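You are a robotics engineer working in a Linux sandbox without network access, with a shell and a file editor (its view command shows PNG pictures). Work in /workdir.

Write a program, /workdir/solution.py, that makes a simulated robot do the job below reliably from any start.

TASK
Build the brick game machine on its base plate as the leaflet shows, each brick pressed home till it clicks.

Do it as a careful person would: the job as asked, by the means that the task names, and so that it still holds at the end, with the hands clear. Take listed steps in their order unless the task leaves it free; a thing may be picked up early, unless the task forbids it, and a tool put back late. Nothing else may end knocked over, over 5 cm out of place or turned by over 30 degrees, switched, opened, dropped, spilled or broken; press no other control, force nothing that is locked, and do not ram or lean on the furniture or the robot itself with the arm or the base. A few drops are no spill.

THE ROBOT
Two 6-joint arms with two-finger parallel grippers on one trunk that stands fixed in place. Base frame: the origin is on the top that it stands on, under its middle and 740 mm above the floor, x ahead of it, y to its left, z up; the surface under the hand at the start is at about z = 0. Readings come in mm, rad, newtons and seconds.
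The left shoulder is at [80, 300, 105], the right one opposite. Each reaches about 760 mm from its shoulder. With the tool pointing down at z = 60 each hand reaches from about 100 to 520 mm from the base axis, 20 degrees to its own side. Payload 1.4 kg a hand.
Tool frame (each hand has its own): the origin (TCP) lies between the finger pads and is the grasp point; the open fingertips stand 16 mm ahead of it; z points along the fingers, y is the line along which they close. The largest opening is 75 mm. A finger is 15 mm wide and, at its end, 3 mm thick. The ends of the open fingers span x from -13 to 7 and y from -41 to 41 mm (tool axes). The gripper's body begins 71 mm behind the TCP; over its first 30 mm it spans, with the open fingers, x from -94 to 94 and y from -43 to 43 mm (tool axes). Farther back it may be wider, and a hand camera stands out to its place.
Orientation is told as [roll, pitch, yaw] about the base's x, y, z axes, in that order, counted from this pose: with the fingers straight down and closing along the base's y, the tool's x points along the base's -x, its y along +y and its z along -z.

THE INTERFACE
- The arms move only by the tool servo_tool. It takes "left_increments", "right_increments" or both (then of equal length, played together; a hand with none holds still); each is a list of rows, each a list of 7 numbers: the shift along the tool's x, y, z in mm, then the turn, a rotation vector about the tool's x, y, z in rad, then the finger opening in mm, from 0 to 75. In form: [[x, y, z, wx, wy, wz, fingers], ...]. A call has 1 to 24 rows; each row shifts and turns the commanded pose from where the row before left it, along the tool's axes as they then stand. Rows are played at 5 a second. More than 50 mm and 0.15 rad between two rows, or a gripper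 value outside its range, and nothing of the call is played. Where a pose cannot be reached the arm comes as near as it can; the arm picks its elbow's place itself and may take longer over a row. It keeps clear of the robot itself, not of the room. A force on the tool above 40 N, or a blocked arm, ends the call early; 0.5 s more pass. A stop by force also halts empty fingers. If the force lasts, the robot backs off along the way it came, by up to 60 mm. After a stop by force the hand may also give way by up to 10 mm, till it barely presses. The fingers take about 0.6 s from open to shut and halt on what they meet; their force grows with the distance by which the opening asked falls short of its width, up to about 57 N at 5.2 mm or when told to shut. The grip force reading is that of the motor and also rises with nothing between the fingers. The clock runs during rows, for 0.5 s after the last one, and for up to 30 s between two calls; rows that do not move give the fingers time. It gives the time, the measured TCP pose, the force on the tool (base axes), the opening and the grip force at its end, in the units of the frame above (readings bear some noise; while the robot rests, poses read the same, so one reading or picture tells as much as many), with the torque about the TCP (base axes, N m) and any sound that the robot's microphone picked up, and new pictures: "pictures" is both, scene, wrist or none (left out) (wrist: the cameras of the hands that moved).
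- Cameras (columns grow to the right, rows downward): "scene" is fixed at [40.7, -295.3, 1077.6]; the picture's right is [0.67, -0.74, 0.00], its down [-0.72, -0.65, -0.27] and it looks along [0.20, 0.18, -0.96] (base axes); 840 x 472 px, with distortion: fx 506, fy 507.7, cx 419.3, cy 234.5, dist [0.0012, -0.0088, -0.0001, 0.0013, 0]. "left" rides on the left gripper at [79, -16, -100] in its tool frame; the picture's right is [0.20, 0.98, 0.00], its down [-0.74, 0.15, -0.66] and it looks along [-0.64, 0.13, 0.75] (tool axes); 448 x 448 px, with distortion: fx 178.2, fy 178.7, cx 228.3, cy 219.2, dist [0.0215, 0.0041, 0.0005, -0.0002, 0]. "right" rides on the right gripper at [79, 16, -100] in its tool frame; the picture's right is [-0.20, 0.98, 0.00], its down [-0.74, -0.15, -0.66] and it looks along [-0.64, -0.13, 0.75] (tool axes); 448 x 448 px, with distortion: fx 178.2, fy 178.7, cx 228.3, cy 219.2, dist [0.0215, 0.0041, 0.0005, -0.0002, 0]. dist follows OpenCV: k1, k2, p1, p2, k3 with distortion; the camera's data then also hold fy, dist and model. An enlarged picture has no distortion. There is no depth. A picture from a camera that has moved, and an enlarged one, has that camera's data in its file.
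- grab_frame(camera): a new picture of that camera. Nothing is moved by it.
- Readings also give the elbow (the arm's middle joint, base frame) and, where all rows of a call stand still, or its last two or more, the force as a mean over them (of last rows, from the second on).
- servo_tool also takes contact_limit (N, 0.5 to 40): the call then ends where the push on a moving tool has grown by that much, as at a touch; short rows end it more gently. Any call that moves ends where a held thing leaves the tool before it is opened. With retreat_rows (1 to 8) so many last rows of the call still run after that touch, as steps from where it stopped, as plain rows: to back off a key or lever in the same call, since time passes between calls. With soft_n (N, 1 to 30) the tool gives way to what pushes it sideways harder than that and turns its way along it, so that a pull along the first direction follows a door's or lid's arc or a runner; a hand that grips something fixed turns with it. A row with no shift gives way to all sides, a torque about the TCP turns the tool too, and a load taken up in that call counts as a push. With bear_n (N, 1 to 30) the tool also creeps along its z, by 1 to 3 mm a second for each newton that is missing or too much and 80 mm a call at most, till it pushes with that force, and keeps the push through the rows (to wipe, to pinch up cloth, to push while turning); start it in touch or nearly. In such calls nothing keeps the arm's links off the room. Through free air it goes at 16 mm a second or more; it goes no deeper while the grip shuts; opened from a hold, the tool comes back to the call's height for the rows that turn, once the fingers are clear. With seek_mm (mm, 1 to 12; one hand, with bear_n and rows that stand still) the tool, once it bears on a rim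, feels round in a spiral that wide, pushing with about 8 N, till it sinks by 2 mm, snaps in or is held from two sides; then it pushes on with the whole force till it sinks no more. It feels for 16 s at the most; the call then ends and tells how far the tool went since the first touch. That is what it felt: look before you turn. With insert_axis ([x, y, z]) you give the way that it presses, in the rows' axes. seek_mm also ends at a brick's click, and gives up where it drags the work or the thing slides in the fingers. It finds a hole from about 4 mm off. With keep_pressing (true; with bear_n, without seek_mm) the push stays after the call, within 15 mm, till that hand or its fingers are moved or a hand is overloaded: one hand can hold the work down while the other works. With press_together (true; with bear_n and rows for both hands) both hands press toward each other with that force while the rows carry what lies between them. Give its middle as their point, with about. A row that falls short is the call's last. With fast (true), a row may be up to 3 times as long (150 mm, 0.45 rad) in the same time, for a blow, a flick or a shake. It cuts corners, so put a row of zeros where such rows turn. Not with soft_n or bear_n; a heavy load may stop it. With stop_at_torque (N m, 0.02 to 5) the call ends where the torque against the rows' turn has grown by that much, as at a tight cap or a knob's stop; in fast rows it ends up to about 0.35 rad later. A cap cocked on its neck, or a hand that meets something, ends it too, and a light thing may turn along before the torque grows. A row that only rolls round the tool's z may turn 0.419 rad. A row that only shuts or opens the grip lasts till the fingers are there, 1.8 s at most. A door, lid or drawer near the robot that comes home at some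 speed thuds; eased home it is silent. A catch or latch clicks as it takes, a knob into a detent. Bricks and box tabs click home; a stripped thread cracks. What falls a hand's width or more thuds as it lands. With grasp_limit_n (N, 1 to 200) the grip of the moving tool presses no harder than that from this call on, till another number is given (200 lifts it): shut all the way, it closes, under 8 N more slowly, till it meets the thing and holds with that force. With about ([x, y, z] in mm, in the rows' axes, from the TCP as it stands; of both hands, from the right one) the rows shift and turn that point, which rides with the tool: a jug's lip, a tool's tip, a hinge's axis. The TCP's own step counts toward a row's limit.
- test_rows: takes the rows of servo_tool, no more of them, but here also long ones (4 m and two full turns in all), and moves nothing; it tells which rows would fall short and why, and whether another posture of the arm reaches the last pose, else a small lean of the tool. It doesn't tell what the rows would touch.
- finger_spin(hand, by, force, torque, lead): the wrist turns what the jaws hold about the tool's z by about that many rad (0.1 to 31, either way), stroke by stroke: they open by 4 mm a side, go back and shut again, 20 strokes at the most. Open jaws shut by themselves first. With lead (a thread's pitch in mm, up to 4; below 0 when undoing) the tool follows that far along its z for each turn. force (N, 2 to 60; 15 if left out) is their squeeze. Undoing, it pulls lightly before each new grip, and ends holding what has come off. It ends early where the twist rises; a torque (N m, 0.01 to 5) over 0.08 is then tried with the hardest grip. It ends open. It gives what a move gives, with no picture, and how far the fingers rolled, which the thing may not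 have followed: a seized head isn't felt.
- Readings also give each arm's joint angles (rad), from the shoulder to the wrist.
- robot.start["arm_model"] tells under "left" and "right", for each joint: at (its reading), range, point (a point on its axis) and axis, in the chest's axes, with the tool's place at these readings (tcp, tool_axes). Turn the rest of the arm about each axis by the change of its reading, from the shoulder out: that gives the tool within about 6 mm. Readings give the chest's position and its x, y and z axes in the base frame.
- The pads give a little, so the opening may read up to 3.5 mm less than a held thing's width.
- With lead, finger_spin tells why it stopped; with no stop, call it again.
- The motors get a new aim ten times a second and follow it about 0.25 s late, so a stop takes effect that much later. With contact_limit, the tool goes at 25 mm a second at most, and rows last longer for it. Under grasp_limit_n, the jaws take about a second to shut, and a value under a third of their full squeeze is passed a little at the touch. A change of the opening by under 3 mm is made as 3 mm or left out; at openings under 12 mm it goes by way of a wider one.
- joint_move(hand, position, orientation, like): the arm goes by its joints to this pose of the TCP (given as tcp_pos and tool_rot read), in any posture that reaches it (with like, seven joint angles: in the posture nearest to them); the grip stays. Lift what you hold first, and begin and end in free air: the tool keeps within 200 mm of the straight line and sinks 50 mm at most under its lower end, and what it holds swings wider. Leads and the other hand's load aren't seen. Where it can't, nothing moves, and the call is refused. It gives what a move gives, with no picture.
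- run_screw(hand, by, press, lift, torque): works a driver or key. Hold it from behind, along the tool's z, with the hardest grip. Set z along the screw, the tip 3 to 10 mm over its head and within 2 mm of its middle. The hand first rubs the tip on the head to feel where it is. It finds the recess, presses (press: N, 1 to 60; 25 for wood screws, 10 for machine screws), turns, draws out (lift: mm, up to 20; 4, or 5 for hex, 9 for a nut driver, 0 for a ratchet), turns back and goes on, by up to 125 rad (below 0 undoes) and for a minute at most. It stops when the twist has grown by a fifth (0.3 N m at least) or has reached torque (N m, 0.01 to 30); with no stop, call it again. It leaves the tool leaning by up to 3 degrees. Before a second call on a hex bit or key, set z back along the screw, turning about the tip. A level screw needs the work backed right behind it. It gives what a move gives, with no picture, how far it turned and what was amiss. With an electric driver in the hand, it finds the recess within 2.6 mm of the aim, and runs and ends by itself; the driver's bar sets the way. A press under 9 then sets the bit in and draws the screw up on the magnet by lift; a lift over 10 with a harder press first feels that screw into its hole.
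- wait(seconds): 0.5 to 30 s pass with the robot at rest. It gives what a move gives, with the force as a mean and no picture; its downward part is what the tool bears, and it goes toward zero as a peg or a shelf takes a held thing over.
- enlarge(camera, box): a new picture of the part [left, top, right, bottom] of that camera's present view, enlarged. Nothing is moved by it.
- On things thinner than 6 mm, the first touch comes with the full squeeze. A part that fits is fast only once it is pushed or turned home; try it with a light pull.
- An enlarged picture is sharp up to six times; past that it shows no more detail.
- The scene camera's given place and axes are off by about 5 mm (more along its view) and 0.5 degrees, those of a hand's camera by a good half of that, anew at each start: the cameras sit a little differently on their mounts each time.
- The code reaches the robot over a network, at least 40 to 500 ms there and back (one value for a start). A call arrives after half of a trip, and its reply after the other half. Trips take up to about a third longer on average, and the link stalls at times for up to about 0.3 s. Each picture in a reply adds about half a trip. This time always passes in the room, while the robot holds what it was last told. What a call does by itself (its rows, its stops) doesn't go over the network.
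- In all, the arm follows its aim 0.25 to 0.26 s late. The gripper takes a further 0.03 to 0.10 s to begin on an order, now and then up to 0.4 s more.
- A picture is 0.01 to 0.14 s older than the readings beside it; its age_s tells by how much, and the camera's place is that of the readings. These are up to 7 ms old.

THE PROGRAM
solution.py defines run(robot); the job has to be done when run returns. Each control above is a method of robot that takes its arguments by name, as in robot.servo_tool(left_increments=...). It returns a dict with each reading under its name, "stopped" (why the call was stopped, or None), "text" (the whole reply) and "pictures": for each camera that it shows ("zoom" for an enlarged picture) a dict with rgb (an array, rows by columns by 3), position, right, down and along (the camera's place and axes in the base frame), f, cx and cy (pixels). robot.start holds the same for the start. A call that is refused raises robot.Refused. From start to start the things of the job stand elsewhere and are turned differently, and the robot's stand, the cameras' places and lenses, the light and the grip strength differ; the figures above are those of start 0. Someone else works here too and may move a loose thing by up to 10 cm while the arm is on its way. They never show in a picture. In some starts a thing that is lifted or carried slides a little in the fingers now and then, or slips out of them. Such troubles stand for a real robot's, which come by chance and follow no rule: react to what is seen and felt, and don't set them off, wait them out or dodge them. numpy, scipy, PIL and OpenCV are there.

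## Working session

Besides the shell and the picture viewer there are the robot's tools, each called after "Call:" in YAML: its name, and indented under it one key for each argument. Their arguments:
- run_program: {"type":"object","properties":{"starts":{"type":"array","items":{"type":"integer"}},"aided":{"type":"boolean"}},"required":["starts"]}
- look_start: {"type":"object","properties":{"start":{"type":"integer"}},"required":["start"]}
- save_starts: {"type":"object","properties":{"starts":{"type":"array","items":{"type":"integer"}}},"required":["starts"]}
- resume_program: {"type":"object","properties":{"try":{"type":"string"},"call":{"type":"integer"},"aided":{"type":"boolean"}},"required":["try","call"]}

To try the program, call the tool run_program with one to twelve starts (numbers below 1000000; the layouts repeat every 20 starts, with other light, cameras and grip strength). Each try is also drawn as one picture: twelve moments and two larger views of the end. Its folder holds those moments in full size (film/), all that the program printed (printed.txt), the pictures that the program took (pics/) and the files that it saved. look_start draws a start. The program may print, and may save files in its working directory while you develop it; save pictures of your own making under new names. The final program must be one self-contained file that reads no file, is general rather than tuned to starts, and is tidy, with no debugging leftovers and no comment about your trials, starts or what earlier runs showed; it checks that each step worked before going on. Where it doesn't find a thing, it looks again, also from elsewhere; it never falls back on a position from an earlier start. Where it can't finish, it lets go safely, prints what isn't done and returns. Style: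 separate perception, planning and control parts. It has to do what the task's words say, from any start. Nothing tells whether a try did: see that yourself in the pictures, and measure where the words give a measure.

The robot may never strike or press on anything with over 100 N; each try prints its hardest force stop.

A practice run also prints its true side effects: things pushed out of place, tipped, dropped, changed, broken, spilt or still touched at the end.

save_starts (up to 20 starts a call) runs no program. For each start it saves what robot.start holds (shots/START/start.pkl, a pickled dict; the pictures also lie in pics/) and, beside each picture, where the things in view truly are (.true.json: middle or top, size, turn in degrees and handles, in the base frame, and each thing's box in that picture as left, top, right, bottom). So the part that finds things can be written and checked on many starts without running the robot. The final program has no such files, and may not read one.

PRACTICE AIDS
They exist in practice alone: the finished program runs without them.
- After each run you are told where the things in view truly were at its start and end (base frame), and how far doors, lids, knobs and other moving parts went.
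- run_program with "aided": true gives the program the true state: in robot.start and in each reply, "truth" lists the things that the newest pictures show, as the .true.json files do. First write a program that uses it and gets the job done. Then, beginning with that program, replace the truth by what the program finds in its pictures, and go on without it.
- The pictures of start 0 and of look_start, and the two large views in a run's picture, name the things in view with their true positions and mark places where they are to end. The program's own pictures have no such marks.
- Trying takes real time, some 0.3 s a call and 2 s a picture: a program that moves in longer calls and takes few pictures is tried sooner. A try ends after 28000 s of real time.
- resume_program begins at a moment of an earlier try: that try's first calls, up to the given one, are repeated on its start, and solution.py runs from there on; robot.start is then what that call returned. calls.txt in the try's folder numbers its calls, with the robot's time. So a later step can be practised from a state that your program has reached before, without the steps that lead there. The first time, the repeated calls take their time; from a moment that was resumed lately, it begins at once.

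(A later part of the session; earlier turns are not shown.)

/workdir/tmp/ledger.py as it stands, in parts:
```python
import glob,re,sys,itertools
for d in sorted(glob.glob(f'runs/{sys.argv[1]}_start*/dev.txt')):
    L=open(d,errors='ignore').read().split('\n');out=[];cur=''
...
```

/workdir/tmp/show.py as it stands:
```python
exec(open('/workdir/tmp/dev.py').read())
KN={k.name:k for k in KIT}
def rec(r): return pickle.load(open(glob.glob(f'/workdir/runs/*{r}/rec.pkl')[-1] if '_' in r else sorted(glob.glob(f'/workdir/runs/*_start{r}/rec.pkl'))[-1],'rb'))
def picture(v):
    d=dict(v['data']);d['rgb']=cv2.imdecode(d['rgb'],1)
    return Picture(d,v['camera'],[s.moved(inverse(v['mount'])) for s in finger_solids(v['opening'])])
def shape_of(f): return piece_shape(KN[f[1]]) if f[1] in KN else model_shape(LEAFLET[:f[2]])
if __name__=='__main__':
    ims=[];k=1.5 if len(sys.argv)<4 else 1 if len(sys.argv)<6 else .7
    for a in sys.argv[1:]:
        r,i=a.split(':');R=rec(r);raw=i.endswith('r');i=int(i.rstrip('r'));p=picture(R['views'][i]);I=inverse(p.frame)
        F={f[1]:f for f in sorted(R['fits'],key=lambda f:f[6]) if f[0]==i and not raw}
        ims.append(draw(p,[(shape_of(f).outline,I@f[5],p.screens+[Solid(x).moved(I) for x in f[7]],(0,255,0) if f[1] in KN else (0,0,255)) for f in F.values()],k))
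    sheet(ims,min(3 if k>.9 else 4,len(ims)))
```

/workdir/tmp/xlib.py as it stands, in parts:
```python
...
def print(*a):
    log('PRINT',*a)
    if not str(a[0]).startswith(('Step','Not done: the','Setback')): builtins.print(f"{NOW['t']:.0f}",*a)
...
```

```bash
cd /workdir && cat src/65_station.py
```

```text
# =============================================================================
# Control: taking the arms about the table and looking around
# =============================================================================

class Station:
    """Both arms and what they know of the table. One arm works while the other is parked."""

    def __init__(self, robot):
        self.sounds = []
        self.arms = [Arm(robot, hand, self.sounds) for hand in HANDS]
        self.world = World()
        self.scans = itertools.count()
        self.last_driven = None

    def space(self, arm, without=None):
        return Space(arm, self.arms, self.world, [thing for thing in self.world.things if thing is not without])

    def obstacles(self, with_model=True):
        return solids(stand_blocks(self.arms) + (self.world.model.blocks if with_model else []))

    def working_arm_first(self):
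        return sorted(self.arms, key=lambda arm: -norm(arm.q - PARKED))

    def _take_over(self, arm):
        if arm is not self.last_driven:
            arm.reset_aim()
            self.last_driven = arm

    def _go(self, arm, q):
        self._take_over(arm)
        load = arm.held.extremes if arm.held else NO_LOAD
        for _ in range(3):
            if arm.follow(self.space(arm).route(arm.q, q, max(arm.opening, arm.fingers), load)):
                return
            arm.swing_up(20)
        raise OutOfReach(f"the {arm.hand} arm finds no way")

    def park(self, arm):
        if np.abs(arm.q - PARKED).max() > 0.08:
            self._go(arm, PARKED)

    def travel(self, arm, q, opening=None):
        """Takes an arm to a posture. Its fingers, if empty, go to the opening once they have room for that."""
        for other in self.arms:
            if other is not arm:
                self.park(other)
        if opening is not None and not arm.held:
            space = self.space(arm)
            if min(space.room_clearance(arm.q, each) for each in np.linspace(arm.opening, opening, 5)) < 0:
                self._take_over(arm)
                arm.swing_up(25)
            arm.fingers = opening
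        self._go(arm, q)

    def can_take(self, move):
        """Asks the robot whether it lets the hand come to a grasp, if that lies close to the robot itself."""
        arm, opening, tool = move.arm, move.grasp.opening, move.piece.frame @ move.grasp.tool
        q, above = (arm.calibration.solve(shift(height * Z) @ tool) for height in (0, STANDOFF))
        space = self.space(arm)
        if min(space.own_clearance(q, opening), space.own_clearance(above, opening)) > 30:
            return True
        for each in self.working_arm_first():
            self.park(each)
        self._take_over(arm)
        arm.grip(opening)
        drawn_back = np.r_[above[0], DRAWN_BACK, above[5]]
        way = [*np.linspace(arm.aim, drawn_back, 3)[1:], *np.linspace(drawn_back, above, 4)[1:-1]]
        return arm.allows(way, [above, above + arm.lead(above - drawn_back), q + arm.lead(q - above),
                                q + arm.lead(arm.SHOULDER), q + arm.lead(above - q)])

    def measure_mount(self, arm):
        """Finds how the camera sits on the hand, against backgrounds until one shows the fingertips well."""
        results = []
        for x, y in ((330, 260), (300, 190), (380, 200), (270, 280)):
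            self.travel(arm, arm.posture(tool_pose([x, arm.side * y, 110])))
            tips = np.concatenate([solid.corners for solid in finger_solids(FULL_OPENING, 1)])
            results.append(mount_from_fingertips(arm.look(apply(arm.tool, tips), 20)))
            if results[-1][1] > 0.5:
                break
        arm.calibration.set_mount(max(results, key=lambda result: result[1])[0])

    def scan(self, near, far):
        """Views of the table between near and far to each arm's side; no far means past the board's end."""
        views, board = [], self.world.board
        for arm in self.working_arm_first():
            cells = table_cells(arm.side, near, far or board.extent(arm.side) + 70)
            for q, area in self.space(arm).cover(cells, next(self.scans)) if len(cells) else ():
                self.travel(arm, q, FULL_OPENING)
                views.append(arm.take(area))
        return views

    def _views(self, arm, postures, points, margin=12.0):
        """A view of the points from each of the postures that the arm gets to."""
        for q in postures:
            try:
                self.travel(arm, q, FULL_OPENING)
            except OutOfReach:
                continue
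            yield arm.look(points, margin)

    def overviews(self, centre, radius):
        """Views of the surroundings of a point, one after the other and each from elsewhere."""
        for arm in sorted(self.arms, key=lambda arm: norm(arm.chain.base - centre)):
            yield from self._views(arm, self.space(arm).diverse_viewpoints(centre, 3, (240, 300, 380)), centre + ring(8) * radius)

    def _plate_sightings(self, plate):
        sightings = []
        for arm in self.working_arm_first():
            postures = self.space(arm).diverse_viewpoints(plate.centre, 6, (200, 260, 320, 380))
            for view in self._views(arm, sorted(postures, key=lambda q: q[5]), plate.extremes, 25):
                found = Finder(view.picture(), None, self.obstacles(False)).find([plate.shape])
                sightings += [Sighting(view, thing) for thing in found if thing.score > SURE]
        return sightings

    def _still_there(self, sighting):
        """Whether a second look from the same place shows the base plate as the sighting did."""
        arm, plate = next(arm for arm in self.arms if arm.calibration is sighting.view.calibration), sighting.thing
        self.travel(arm, sighting.view.q)
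        seen = refit_model(arm.look(plate.extremes, 25).picture(), plate, plate.shape.centre, True)
        return seen.score > FAIR_FIT and norm((seen.centre - plate.centre)[:2]) < 7

    def _piece_sightings(self, views, least_score, kinds=KIT):
        obstacles = self.obstacles()
        return group_sightings([Sighting(view, thing) for view in views
                                for thing in pieces_in(view, self.world.board, obstacles, kinds)
                                if thing.score > least_score], 35)

    def survey(self):
        """Calibrates arms and cameras, and finds base plate, board and pieces."""
        world, calibrations = self.world, [arm.calibration for arm in self.arms]
        for arm in self.arms:
            self.measure_mount(arm)
        views = self.scan(-100, 390)
        plates = [thing for view in views
                  for thing in Finder(view.picture(), None, self.obstacles(False)).find([model_shape(LEAFLET[:1])])]
        for plate in sorted(plates, key=lambda thing: -thing.score)[:3]:
            sightings = self._plate_sightings(plate)
            if len(sightings) >= 5:
                break
        else:
            raise Setback("the base plate was not found")
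        if not self._still_there(sightings[0]):
            raise Setback("the base plate was moved while it was measured")
        world.model = Thing(model_shape(LEAFLET[:1]), calibrate(calibrations, sightings))
        world.board = find_board((view.picture() for view in views), world.model)
        views += self.scan(400, None)
        world.model.frame = calibrate(calibrations, sightings, self._piece_sightings(views, 0.65))
        world.board = find_board((view.picture() for view in views), world.model)
        world.pieces = [group[0].thing for group in self._piece_sightings(views, SURE - 0.02)]

    def look_around(self, centre, kind):
        """Takes stock of the pieces near a point, from more sides as long as none of the kind shows."""
        for view in self.overviews(centre, 130):
            found = [group[0].thing for group in self._piece_sightings([view], SURE - 0.02)]
            self.world.renew(found)
            if any(thing.kind is kind and norm(thing.centre - centre) < 130 for thing in found):
                return

    def search_table(self, kind):
        """Looks over the whole table for a piece of this kind, then more closely at whatever may be one."""
        likely = [group[0].thing for group in self._piece_sightings(self.scan(-100, None), 0.4, [kind])]
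        self.world.renew([thing for thing in likely if thing.score > SURE])
        for thing in sorted(likely, key=lambda thing: thing.kind.look != kind.look)[:6]:
            if not any(piece.kind is kind for piece in self.world.pieces):
                self.look_around(thing.centre, kind)

    def find_model(self):
        """Finds the model anew, as it may have been moved or have lost its last parts."""
        model = self.world.model
        shapes = list(dict.fromkeys(model.shape.minus(model.shape.parts[:0:-1][:count]) for count in (0, 1, 3)))
        for view in self.overviews(model.centre, 150):
            found = Finder(view.picture(), self.world.board, self.obstacles(False)).find(shapes, heading(model.frame))
            best = max(found, key=lambda thing: thing.score, default=None)
            if best and best.score > 0.62:
                model.frame = best.frame
                return
        raise ModelMoved("the model was not found")

    def inspect_model(self):
        """Checks the uncovered parts. One that no view shows in its place counts as a loose piece again."""
        model = self.world.model
        doubtful, strays, located = model.shape.uncovered(), {}, False
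        for view in self.overviews(model.centre, 75) if doubtful else ():
            picture = view.picture()
            seen = refit_model(picture, model, model.shape.centre, True)
            if seen.score < FAIR_FIT:
                continue
            model.frame, located = seen.frame, True
            for part in list(doubtful):
                piece, in_place = part_as_seen(picture, model, part)
                strays[part] = strays.get(part) or piece
                if in_place:
                    doubtful.remove(part)
            if not doubtful:
                break
        if doubtful and not located:
            raise ModelMoved("the model is not where it was")
        model.shape = model.shape.minus(doubtful)
        for part in doubtful:
            print(f"The {part.kind.name} is not in its place")
            if strays[part]:
                self.world.pieces.append(strays[part])
            else:
                self.look_around(model.frame[:3, 3], part.kind)
```

View /workdir/runs/056_start914/film.png

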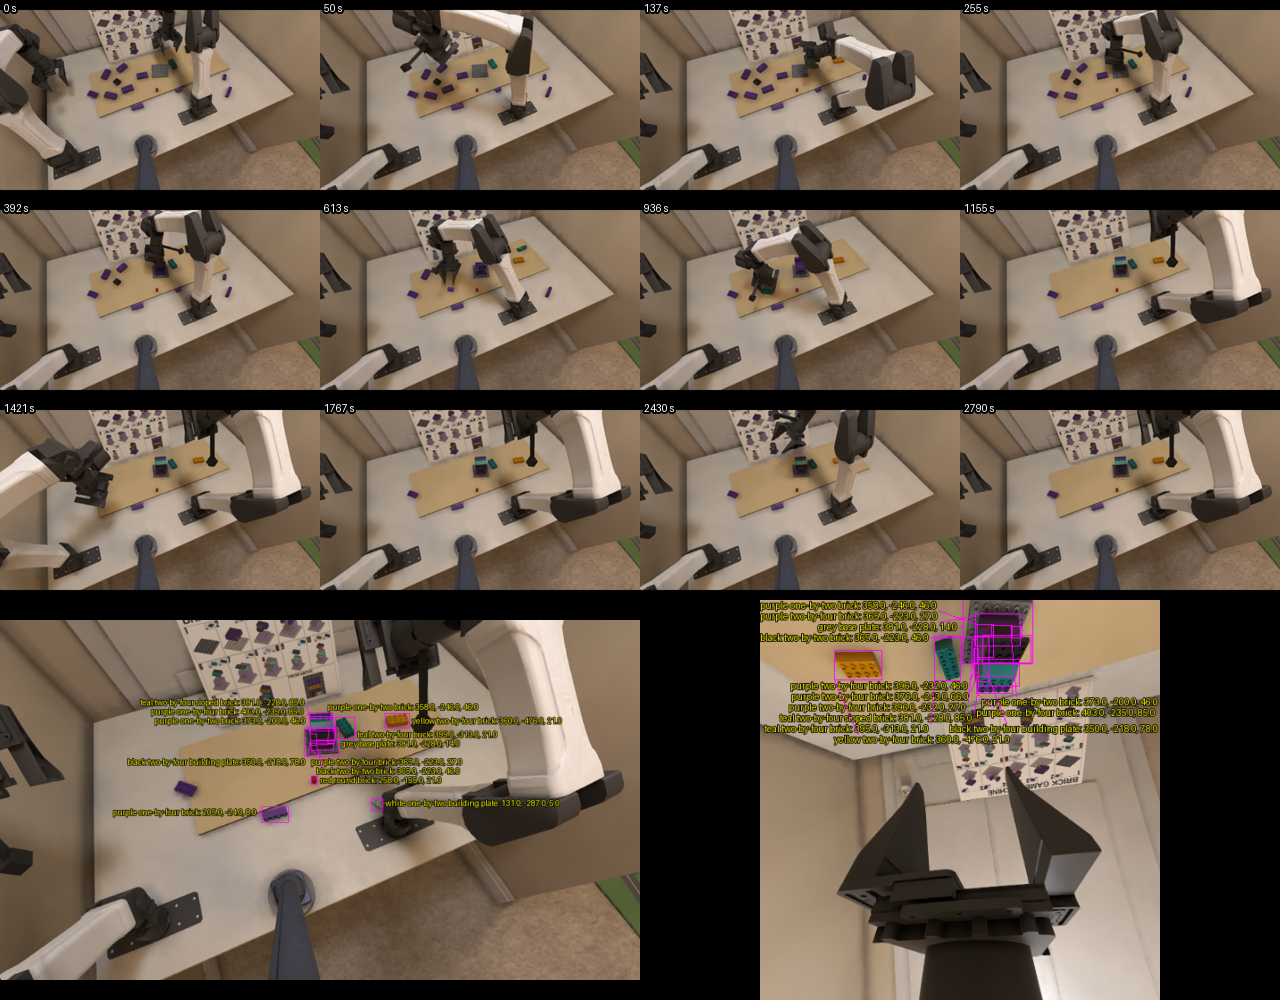

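```bash
cd /workdir && cat > tmp/cs.py <<'E'
import sys,glob,json,cv2,numpy as np
run=sys.argv[1];lo,hi=int(sys.argv[2]),int(sys.argv[3]);gap=int(sys.argv[4]) if len(sys.argv)>4 else 4
S=int(sys.argv[5]) if len(sys.argv)>5 else 140;N=1400//S
d=f'/workdir/runs/{run}'
calls=[int(l.split()[0]) for l in open(d+'/calls.txt') if 'enlarge' in l]
fs=sorted(glob.glob(d+'/pics/*_zoom.png'),key=lambda f:int(f.split('/')[-1].split('_')[0]))
assert len(fs)<=len(calls)
if len(fs)<len(calls): print('pics',len(fs),'of',len(calls),fs[-1])
ims=[]
for i,(c,f) in enumerate(zip(calls,fs)):
    if lo<=c<=hi and (i+1==len(calls) or calls[i+1]-c>=gap):
        im=cv2.resize(cv2.imread(f),(S,S),interpolation=cv2.INTER_AREA)
        for col,w in(((0,0,0),3),((255,255,255),1)):cv2.putText(im,str(c),(2,14),0,.5,col,w,cv2.LINE_AA)
        ims.append(im)
print(len(ims))
while len(ims)%N: ims.append(ims[0]*0)
cv2.imwrite('/workdir/tmp/a.png',np.vstack([np.hstack(ims[i:i+N]) for i in range(0,len(ims),N)]))
E
awk '$2>930 && $2<1200 && NR%10==0' runs/056_start914/calls.txt | tr '\n' ';'; python3 tmp/cs.py 056_start914 780 900 1 175
```

```text
640 946.8 s servo_tool;650 956.9 s servo_tool;660 965.5 s servo_tool;670 979.6 s servo_tool;680 989.2 s servo_tool;690 1004.4 s servo_tool;700 1018.8 s servo_tool;710 1027.7 s enlarge;720 1040.7 s servo_tool;730 1053.3 s servo_tool;740 1065.0 s servo_tool;750 1079.0 s servo_tool;760 1093.9 s servo_tool;770 1122.0 s test_rows;780 1134.3 s servo_tool;790 1159.7 s servo_tool;800 1194.4 s servo_tool;43
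```

View /workdir/tmp/a.png

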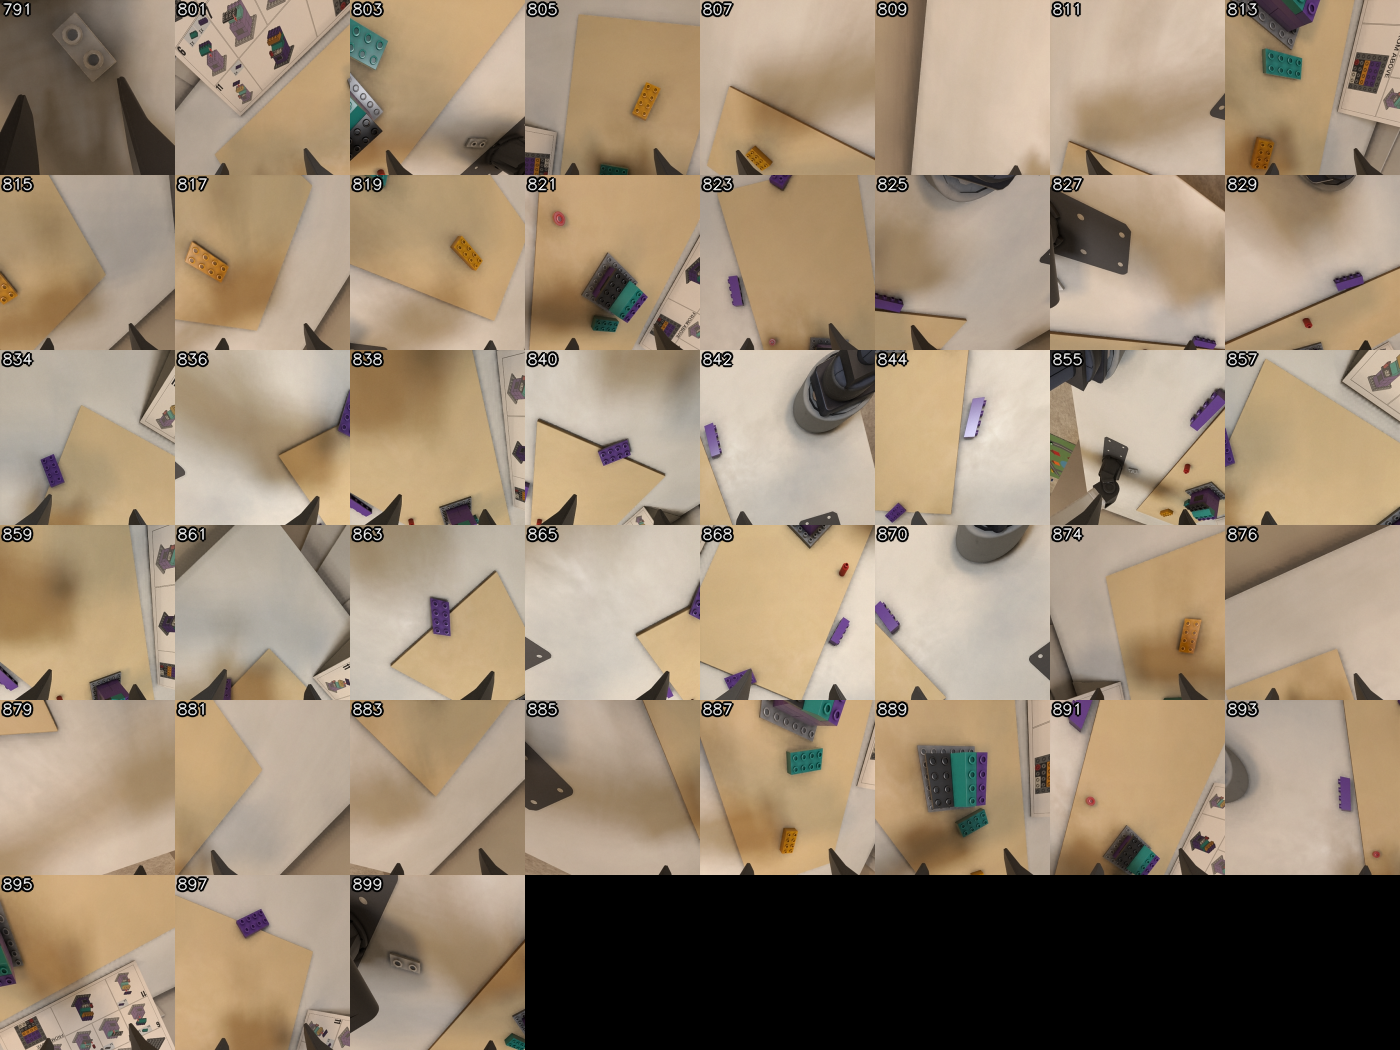

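```bash
cd /workdir && sed -n 722,800p runs/056_start914/calls.txt | sed 's/ s servo_tool/s/;s/ s enlarge/E/;s/ s test_rows/T/;s/ s joint_move/J/' | tr '\n' ';'; python3 tmp/cs.py 056_start914 725 792 1 280
```

```text
722 1044.8s;723 1044.9E;724 1046.9s;725 1047.9s;726 1048.8s;727 1050.1s;728 1051.8s;729 1052.0E;730 1053.3s;731 1053.5E;732 1054.8s;733 1055.0E;734 1056.3s;735 1056.5E;736 1058.4s;737 1058.6E;738 1061.8s;739 1061.9E;740 1065.0s;741 1065.2E;742 1068.3s;743 1068.5E;744 1071.6s;745 1071.8E;746 1073.7s;747 1075.4s;748 1076.7s;749 1077.6s;750 1079.0s;751 1082.8s;752 1083.0E;753 1084.8s;754 1085.7s;755 1086.7s;756 1087.8s;757 1088.9s;758 1090.6s;759 1092.3s;760 1093.9s;761 1096.8s;762 1099.7s;763 1102.6s;764 1104.3s;765 1105.6s;766 1106.5s;767 1107.7s;768 1119.9s;769 1121.8s;770 1122.0T;771 1125.9s;772 1126.1E;773 1127.2s;774 1128.8s;775 1129.7s;776 1130.8s;777 1131.0E;778 1132.2s;779 1133.3s;780 1134.3s;781 1135.8s;782 1137.5s;783 1138.8s;784 1139.6s;785 1141.3s;786 1151.2J;787 1154.7s;788 1156.4s;789 1156.6T;790 1159.7s;791 1159.9E;792 1170.2J;793 1173.3s;794 1175.0s;795 1175.1T;796 1184.2s;797 1184.4T;798 1186.2s;799 1186.3T;800 1194.4s;13
```

View /workdir/tmp/a.png

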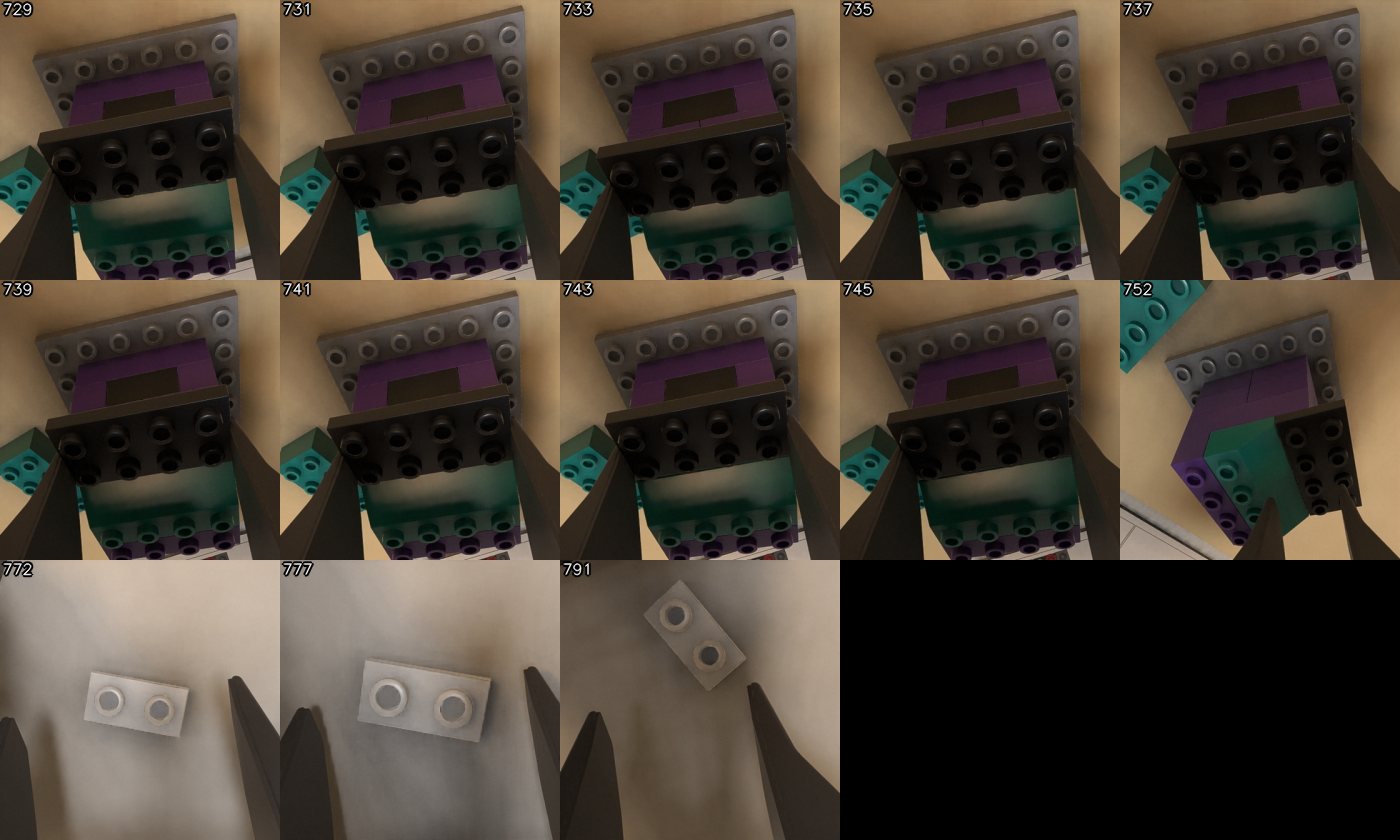

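```bash
cd /workdir && sed -n 1,100p src/55_grasps.py; sed -n 186,214p src/55_grasps.py
```

```text
# =============================================================================
# Planning: grasps, and the way of each piece from the table to its place
# =============================================================================

STANDOFF = 42.0
SET_DOWN_COST = 6.0
EASY_COST = 13.0
FINGER_CONE = np.concatenate([height * (0.3 * ring(8) + Z) for height in (0, 15, 30, 45)])


@dataclass(eq=False)
class Grasp:
    tool: np.ndarray  # in the piece's frame
    width: float
    facing: int       # the side of the piece that the camera is on
    pitch: float      # lean of the tool about the line along which the fingers close
    on_studs: bool = False
    skew: tuple = (0, 0, 0)  # the turn that the closing fingers will give the piece

    @property
    def across(self):
        """The piece's axis between the faces that are gripped."""
        return rot(self.skew).T @ self.tool[:3, 1]

    @property
    def opening(self):
        """For the approach. A grasp of the studs begins with the fingertips on the piece's top."""
        return self.width + 4 if self.on_studs else min(FULL_OPENING, self.width + 14 + 22 * norm(self.skew))

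    @property
    def release(self):
        return self.width + (2.5 if self.on_studs else 6)


def facings(kind):
    """Index, yaw and gripped width for each side that a piece can be taken from."""
    count = 16 if kind.form == "round" else 4
    for index in range(count):
        if index % 2 or kind.form != "slope":
            yield index, 2 * np.pi * index / count, 2 * kind.half[1 - index % 2]


def tip_corners(tool):
    return apply(tool, [(x, 0, TIP) for x in (FINGER_SECTIONS[0][1], 6.5)])


def engaged_studs(part):
    """The studs that the part is pressed onto, in its own frame."""
    studs = apply(inverse(part.frame), np.concatenate([apply(other.frame, other.kind.studs) for other in LEAFLET]))
    return studs[(np.abs(studs) < [*part.kind.half, 1]).all(1)]


@functools.cache
def building_grasps(part):
    """Grasps from above whose pads lie about over the middle of the studs that take the part."""
    kind, middle = part.kind, engaged_studs(part).mean(0)
    lopsided = norm(middle) > 1
    loads = [0.6 * middle, -0.6 * middle] if lopsided else [middle]
    depths = (2, 1.5) if kind.height == PLATE_HEIGHT else (4, 11) if lopsided else (5, 8.5)
    grasps = []
    for (facing, yaw, width), pitch, load in itertools.product(facings(kind), np.arange(-0.75, 0.5, 0.15), loads):
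        holds = [(width, *depths, False)]
        if len(kind.studs) == 2 and facing % 2 and abs(pitch) < 0.35:
            holds.append((PITCH + 2 * STUD_RADIUS, 1.5, kind.height + 0.6, True))
        for gripped, pad, lowest, on_studs in holds:
            tool = tool_pose(load, yaw, pitch)
            tool = tool @ shift([-0.5, -load @ tool[:3, 1], pad - TIP])
            tool[2, 3] += lowest - tip_corners(tool)[:, 2].min()
            grasps.append(Grasp(tool, gripped, facing, pitch, on_studs))
    return grasps


@functools.cache
def moving_grasps(kind):
    """Grasps from all around, with the fingertips short of the faces that the piece may lie on."""
    inner = Solid(box([*-kind.half, 0], [*kind.half, kind.height])).planes
    inner[:, 3] += np.where(np.abs(inner[:, 2]) > 0.5, 1.0 if kind.height == PLATE_HEIGHT else 6.0, 4.0)
    grasps = []
    for (facing, yaw, width), pitch in itertools.product(facings(kind), np.radians(np.arange(-180, 180, 10))):
        tool = tool_pose(kind.centre, yaw, pitch) @ shift([-0.5, 0, 4 - TIP])
        ahead = inner[inner[:, :3] @ tool[:3, 2] > 0.3]
        excess = (tip_corners(tool) @ ahead[:, :3].T + ahead[:, 3]) / (ahead[:, :3] @ tool[:3, 2])
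        grasps.append(Grasp(tool @ shift(-Z * max(0, excess.max())), width, facing, pitch))
    return grasps


def skewed(grasps, piece):
    """For a piece in a tight place: the narrow grasps, turned a little about the vertical."""
    middle = shift(piece.kind.centre)
    return [replace(grasp, tool=middle @ turn(skew) @ inverse(middle) @ grasp.tool, skew=skew)
            for grasp in grasps if grasp.width < 40 for skew in np.outer([-0.35, -0.18, 0.18, 0.35], piece.frame[2, :3])]


def away_from_neighbours(part, others):
    """The level way, in the model's axes, that leads from the part away from those beside it."""
    def blocked(way):
        points = apply(part.frame, part.kind.studs * (X + Y) + PLATE_HEIGHT / 4 * Z) + way * PITCH * 0.6
        return any((other.kind.solid.distance(apply(inverse(other.frame), points)) < 0).any() for other in others)

@dataclass
class Move:
    """Take a piece, then build it in or, if a spot is given, set it down there."""
    cost: float
    piece: Thing
    arm: object
    grasp: Grasp
    spot: np.ndarray = None


def cheapest_first(moves):
    return sorted((move for move in moves if move.cost < np.inf), key=lambda move: move.cost)


def least_cost(moves):
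    return min((move.cost for move in moves), default=np.inf)


class Planner:
    """Plans for one part of the leaflet in the world as it now stands. Moves like those tried before cost more."""

    def __init__(self, arms, world, part, tried=()):
        self.arms, self.world, self.part, self.kind, self.tried = arms, world, part, part.kind, tried
        self.exact = {arm: Space(arm, arms, world, world.things) for arm in arms}
        self.open_side = away_from_neighbours(part, world.model.shape.parts)
        self.edges = upright_edges(world.model.shape.parts, part.frame[2, 3])
        self.building_cost = functools.cache(self._building_cost)
```

```bash
cd /workdir && python3 tmp/cs.py 056_start913 700 1400 3 140
```

```text
99
```

View /workdir/tmp/a.png

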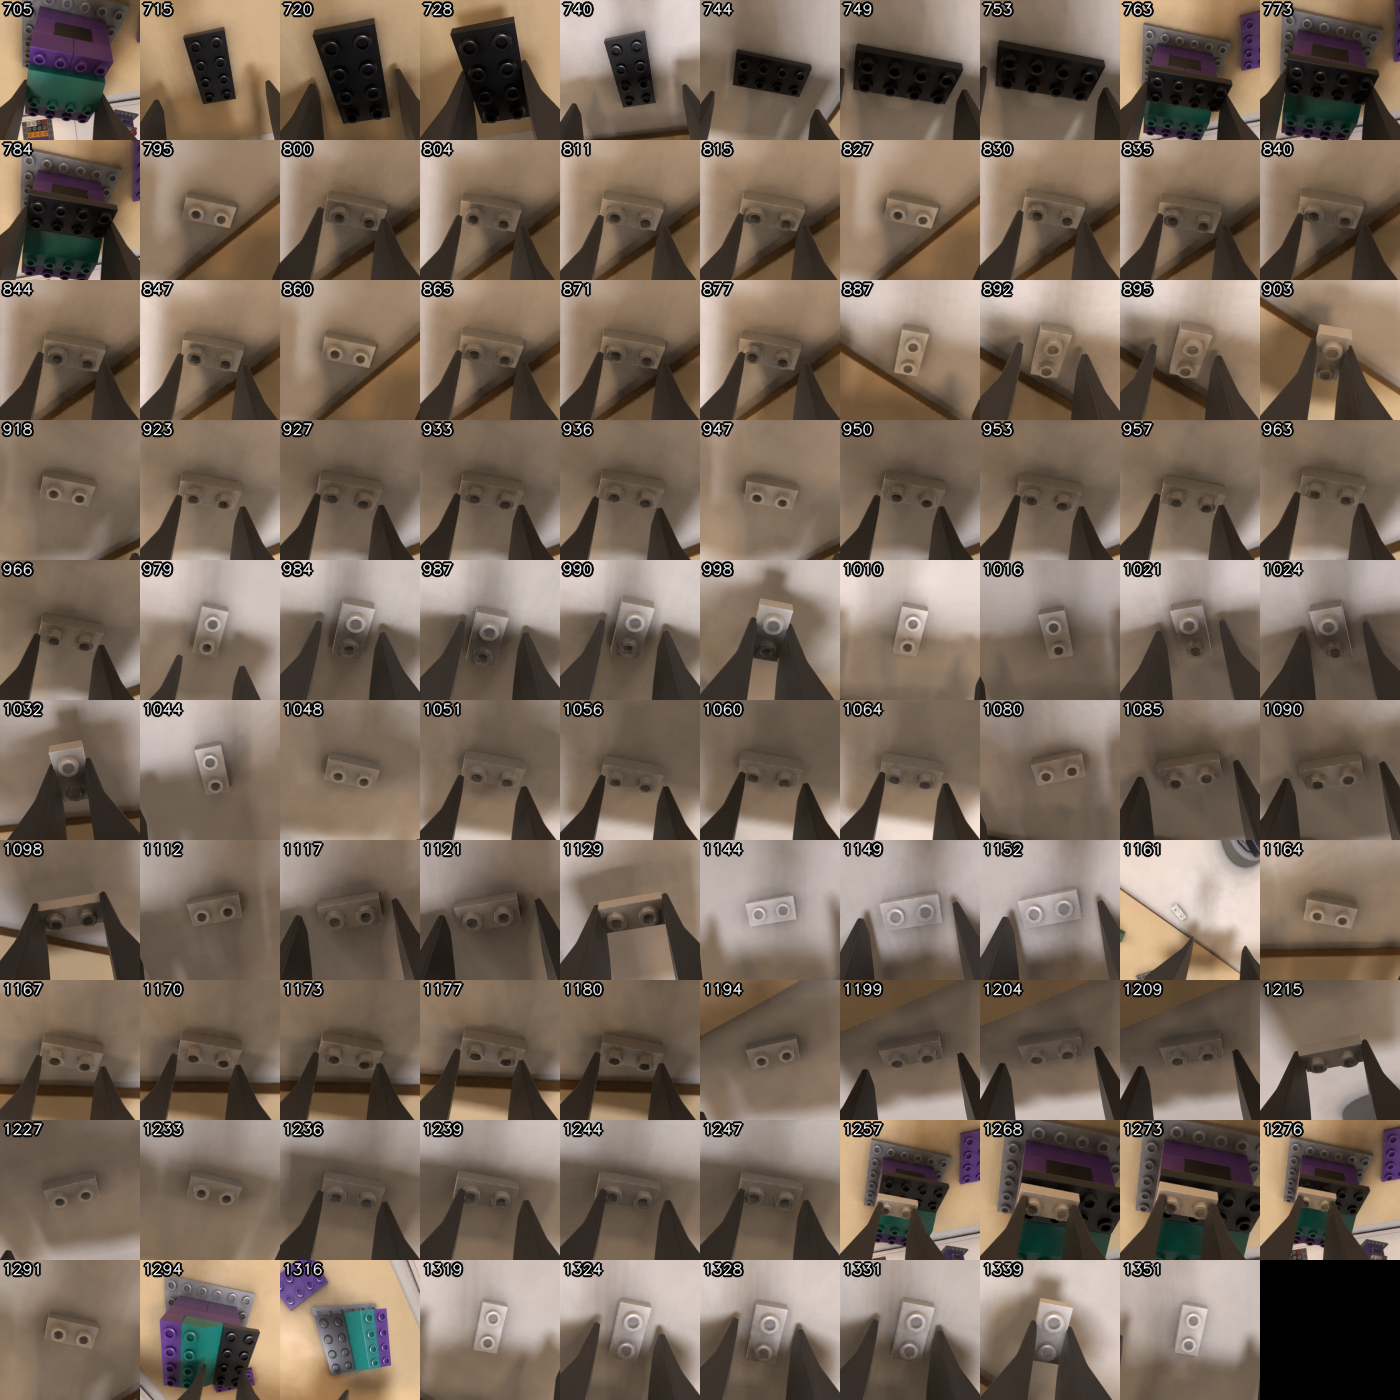

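```bash
cd /workdir && cat tmp/off.py tmp/dev.py; grep -a -B3 "did not come into line" runs/04[0168]_start*/dev.txt | grep -a "PICK\|line" | cut -c6-175 | sed 's/\/dev.txt//'
```

```text
exec(open('/workdir/tmp/show.py').read().split("if __name__")[0])
class Fake:
    Refused=KeyError
    def __init__(s,start): s.start=start
def job_at(r,call=None):
    R=rec(r);j=Job(Fake(R['start']));ks=sorted(R['snaps']);k=ks[0] if call is None else max(c for c in ks if c<=call);S=R['snaps'][k]
    for a,d in zip(j.arms,S['arms']):
        d=dict(d);a.calibration.mount=d.pop('mount');a.calibration.offsets=d.pop('offsets');a.__dict__.update(d)
    w=j.world;w.board=Board(S['board'] if S['board'].ndim>1 else shift([*S['board']+BOARD_HALF,0]));w.model=Thing(model_shape(LEAFLET[:S['model'][1]]),S['model'][0])
    w.pieces=[Thing(piece_shape(KN[n]),f,.8) for n,f in S['pieces']]
    j.R=R
    return j
def desc(t): return f"{t.kind.name} {t.centre.round()} y{np.degrees(heading(t.frame)):.0f} t{np.degrees(np.arccos(np.clip(t.frame[2,2],-1,1))):.0f} s{t.score:.2f}"
import os;os.environ["OMP_NUM_THREADS"]=os.environ["OPENBLAS_NUM_THREADS"]="1"
import glob,sys,pickle,time
for _f in sorted(glob.glob('/workdir/src/[0-8]*.py')): exec(compile(open(_f).read(),_f,'exec'))
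np.set_printoptions(precision=2,suppress=True,linewidth=200)
def draw(pic,items,k=2,im=None):
    if im is None: im=cv2.resize(pic.rgb[...,::-1],None,fx=k,fy=k,interpolation=cv2.INTER_CUBIC)
    for o,T,scr,c in items:
        for u in pic.project(apply(T,o.points[o.visible(T,scr)])):
            cv2.circle(im,tuple(int(x) for x in np.clip(((u+.5)*k-.5)*16,-1e5,1e5)),10,c,-1,cv2.LINE_AA,4)
    return im
def sheet(ims,cols,path='/workdir/tmp/a.png'):
    ims=list(ims)
    while len(ims)%cols: ims.append(ims[0]*0)
    cv2.imwrite(path,np.vstack([np.hstack(ims[i:i+cols]) for i in range(0,len(ims),cols)]))
040_start406-[675 c466 v150] PICK #6 purple 1x2 brick [ 228. -455.   21.] y140 t1 s0.98 right own 120 cost 5.2 facing 3 pitch -0.15 studs True skew 0.00 None
040_start406:[706 c492 v156] PRINT Setback: the fingers did not come into line with the purple 1x2 brick
040_start406-[1798 c1276 v336] PICK #17 purple 2x4 plate [374. 113.  15.] y89 t1 s0.92 right own 82 cost 6.0 facing 3 pitch -0.45 studs False skew 0.00 None
040_start406:[1821 c1298 v342] PRINT Setback: the fingers did not come into line with the purple 2x4 plate
040_start413-[1217 c847 v239] PICK #12 white 1x2 plate [201. 158.   6.] y28 t0 s0.91 left own 22 cost 6.6 facing 3 pitch -0.15 studs True skew 0.00 None
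040_start413:[1240 c868 v245] PRINT Setback: the fingers did not come into line with the white 1x2 plate
040_start414-[403 c225 v79] PICK #3 purple 2x4 brick [313.  91.  21.] y53 t1 s0.98 right own 95 cost 1.8 facing 0 pitch -0.15 studs False skew 0.00 None
040_start414:[429 c247 v85] PRINT Setback: the fingers did not come into line with the purple 2x4 brick
040_start417-[1477 c1122 v297] PICK #16 yellow 2x4 brick [ 387. -537.   21.] y41 t0 s0.99 right own 203 cost 4.5 facing 3 pitch -0.30 studs False skew 0.00 None
040_start417:[1501 c1145 v303] PRINT Setback: the fingers did not come into line with the yellow 2x4 brick
041_start501-[690 c404 v126] PICK #6 purple 1x2 brick [ 299. -339.   22.] y157 t1 s0.85 right own 142 cost 5.7 facing 3 pitch -0.15 studs True skew 0.00 None
041_start501:[721 c427 v132] PRINT Setback: the fingers did not come into line with the purple 1x2 brick
046_start605-[1168 c908 v246] PICK #12 white 1x2 plate [248. -23.  16.] y90 t1 s0.80 left own 105 cost 5.3 facing 3 pitch -0.15 studs True skew 0.00 None
046_start605:[1187 c925 v252] PRINT Setback: the fingers did not come into line with the white 1x2 plate
046_start613-[1441 c828 v241] PICK #12 white 1x2 plate [200. 157.   6.] y28 t0 s0.91 left own 23 cost 6.2 facing 3 pitch -0.15 studs True skew 0.00 None
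046_start613:[1484 c858 v247] PRINT Setback: the fingers did not come into line with the white 1x2 plate
046_start613-[1496 c866 v247] PICK #12 white 1x2 plate [200. 158.   8.] y26 t4 s0.91 left own 28 cost 7.9 facing 3 pitch -0.15 studs True skew 0.00 None
046_start613:[1526 c886 v253] PRINT Setback: the fingers did not come into line with the white 1x2 plate
046_start615-[959 c750 v226] PICK #12 white 1x2 plate [187.  12.   8.] y71 t0 s0.96 right own 60 cost 4.8 facing 3 pitch -0.30 studs True skew 0.00 None
046_start615:[985 c774 v232] PRINT Setback: the fingers did not come into line with the white 1x2 plate
046_start617-[565 c354 v109] PICK #5 purple 1x2 brick [ 275. -390.   21.] y74 t1 s0.90 right own 60 cost 7.6 facing 3 pitch -0.15 studs True skew 0.00 None
046_start617:[595 c381 v115] PRINT Setback: the fingers did not come into line with the purple 1x2 brick
048_start710-[1033 c805 v223] PICK #12 white 1x2 plate [106. 143.   8.] y6 t1 s0.91 right own 18 cost 7.8 facing 1 pitch -0.30 studs True skew 0.00 None
048_start710:[1059 c831 v229] PRINT Setback: the fingers did not come into line with the white 1x2 plate
```

```bash
cd /workdir && cat src/37_track.py | sed -n 1,50p; grep -n "def swings_steeply" -A8 src/15_arm_model.py
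```

```text
# =============================================================================
# Perception: keeping track of things
# =============================================================================

SURE = 0.7
GOOD_FIT = 0.5
FAIR_FIT = 0.4


def pieces_in(view, board, obstacles, kinds=KIT):
    """The loose pieces in a view that have the colour of one of the kinds."""
    finder = Finder(view.picture(), board, obstacles)
    one_of_each_colour = {kind.colour: kind for kind in kinds}.values()
    return [thing for kind in one_of_each_colour for thing in finder.find(lookalikes(kind))]


def equal_poses(kind, frame):
    count = min(kind.symmetry, 16)
    return [frame @ turn(Z * 2 * np.pi * index / count) for index in range(count)]


def nearest_equal(kind, frame, like):
    """The pose that looks the same as the given one and is turned most like the other."""
    angle = heading(inverse(frame) @ like)
    return frame @ turn(Z * (angle - wrap(angle, 2 * np.pi / kind.symmetry) * (kind.form != "round")))


def refit(picture, thing, covariance, in_front=()):
    """The thing as the picture shows it near its last pose; other things may screen it."""
    to_camera = inverse(picture.frame)
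    screens = picture.screens + [solid.moved(to_camera @ other.frame) for other in in_front for solid in other.shape.screens]
    fit = Fitter(picture, thing.shape.outline, screens).fit(to_camera @ thing.frame, covariance)
    frame = picture.frame @ fit.frame
    return Thing(thing.shape, nearest_equal(thing.kind, frame, thing.frame), fit.score)


def refit_model(picture, model, about, widely, in_front=()):
    """The model near its last pose. A wide search also tries it a stud aside, as rows of studs look alike."""
    covariance = spread(1.5, [0.005, 0.005, 0.012], about)
    seen = refit(picture, model, covariance * (12 if widely else 1), in_front)
    while widely:
        others = [refit(picture, Thing(model.shape, seen.frame @ shift(PITCH * way)), covariance / 9, in_front)
                  for way in (X, Y, -X, -Y)]
        best = max(others, key=lambda thing: thing.score)
        if best.score < seen.score + 0.02:
            break
        seen = best
    return seen
73:    def swings_steeply(self, point):
74-        """Whether the shoulder moves a point mainly up and down, which it does not close to the arm's foot."""
75-        return norm((point - self.base)[:2]) > 185
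76-
77-    def slack(self, q):
78-        """Angle left to the nearest joint limit; a nearly straight elbow counts as one."""
79-        if q is None:
80-            return -1.0
81-        return min((q - self.limits[:, 0]).min(), (self.limits[:, 1] - q).min(), q[2] + self.crook - 0.3)
```

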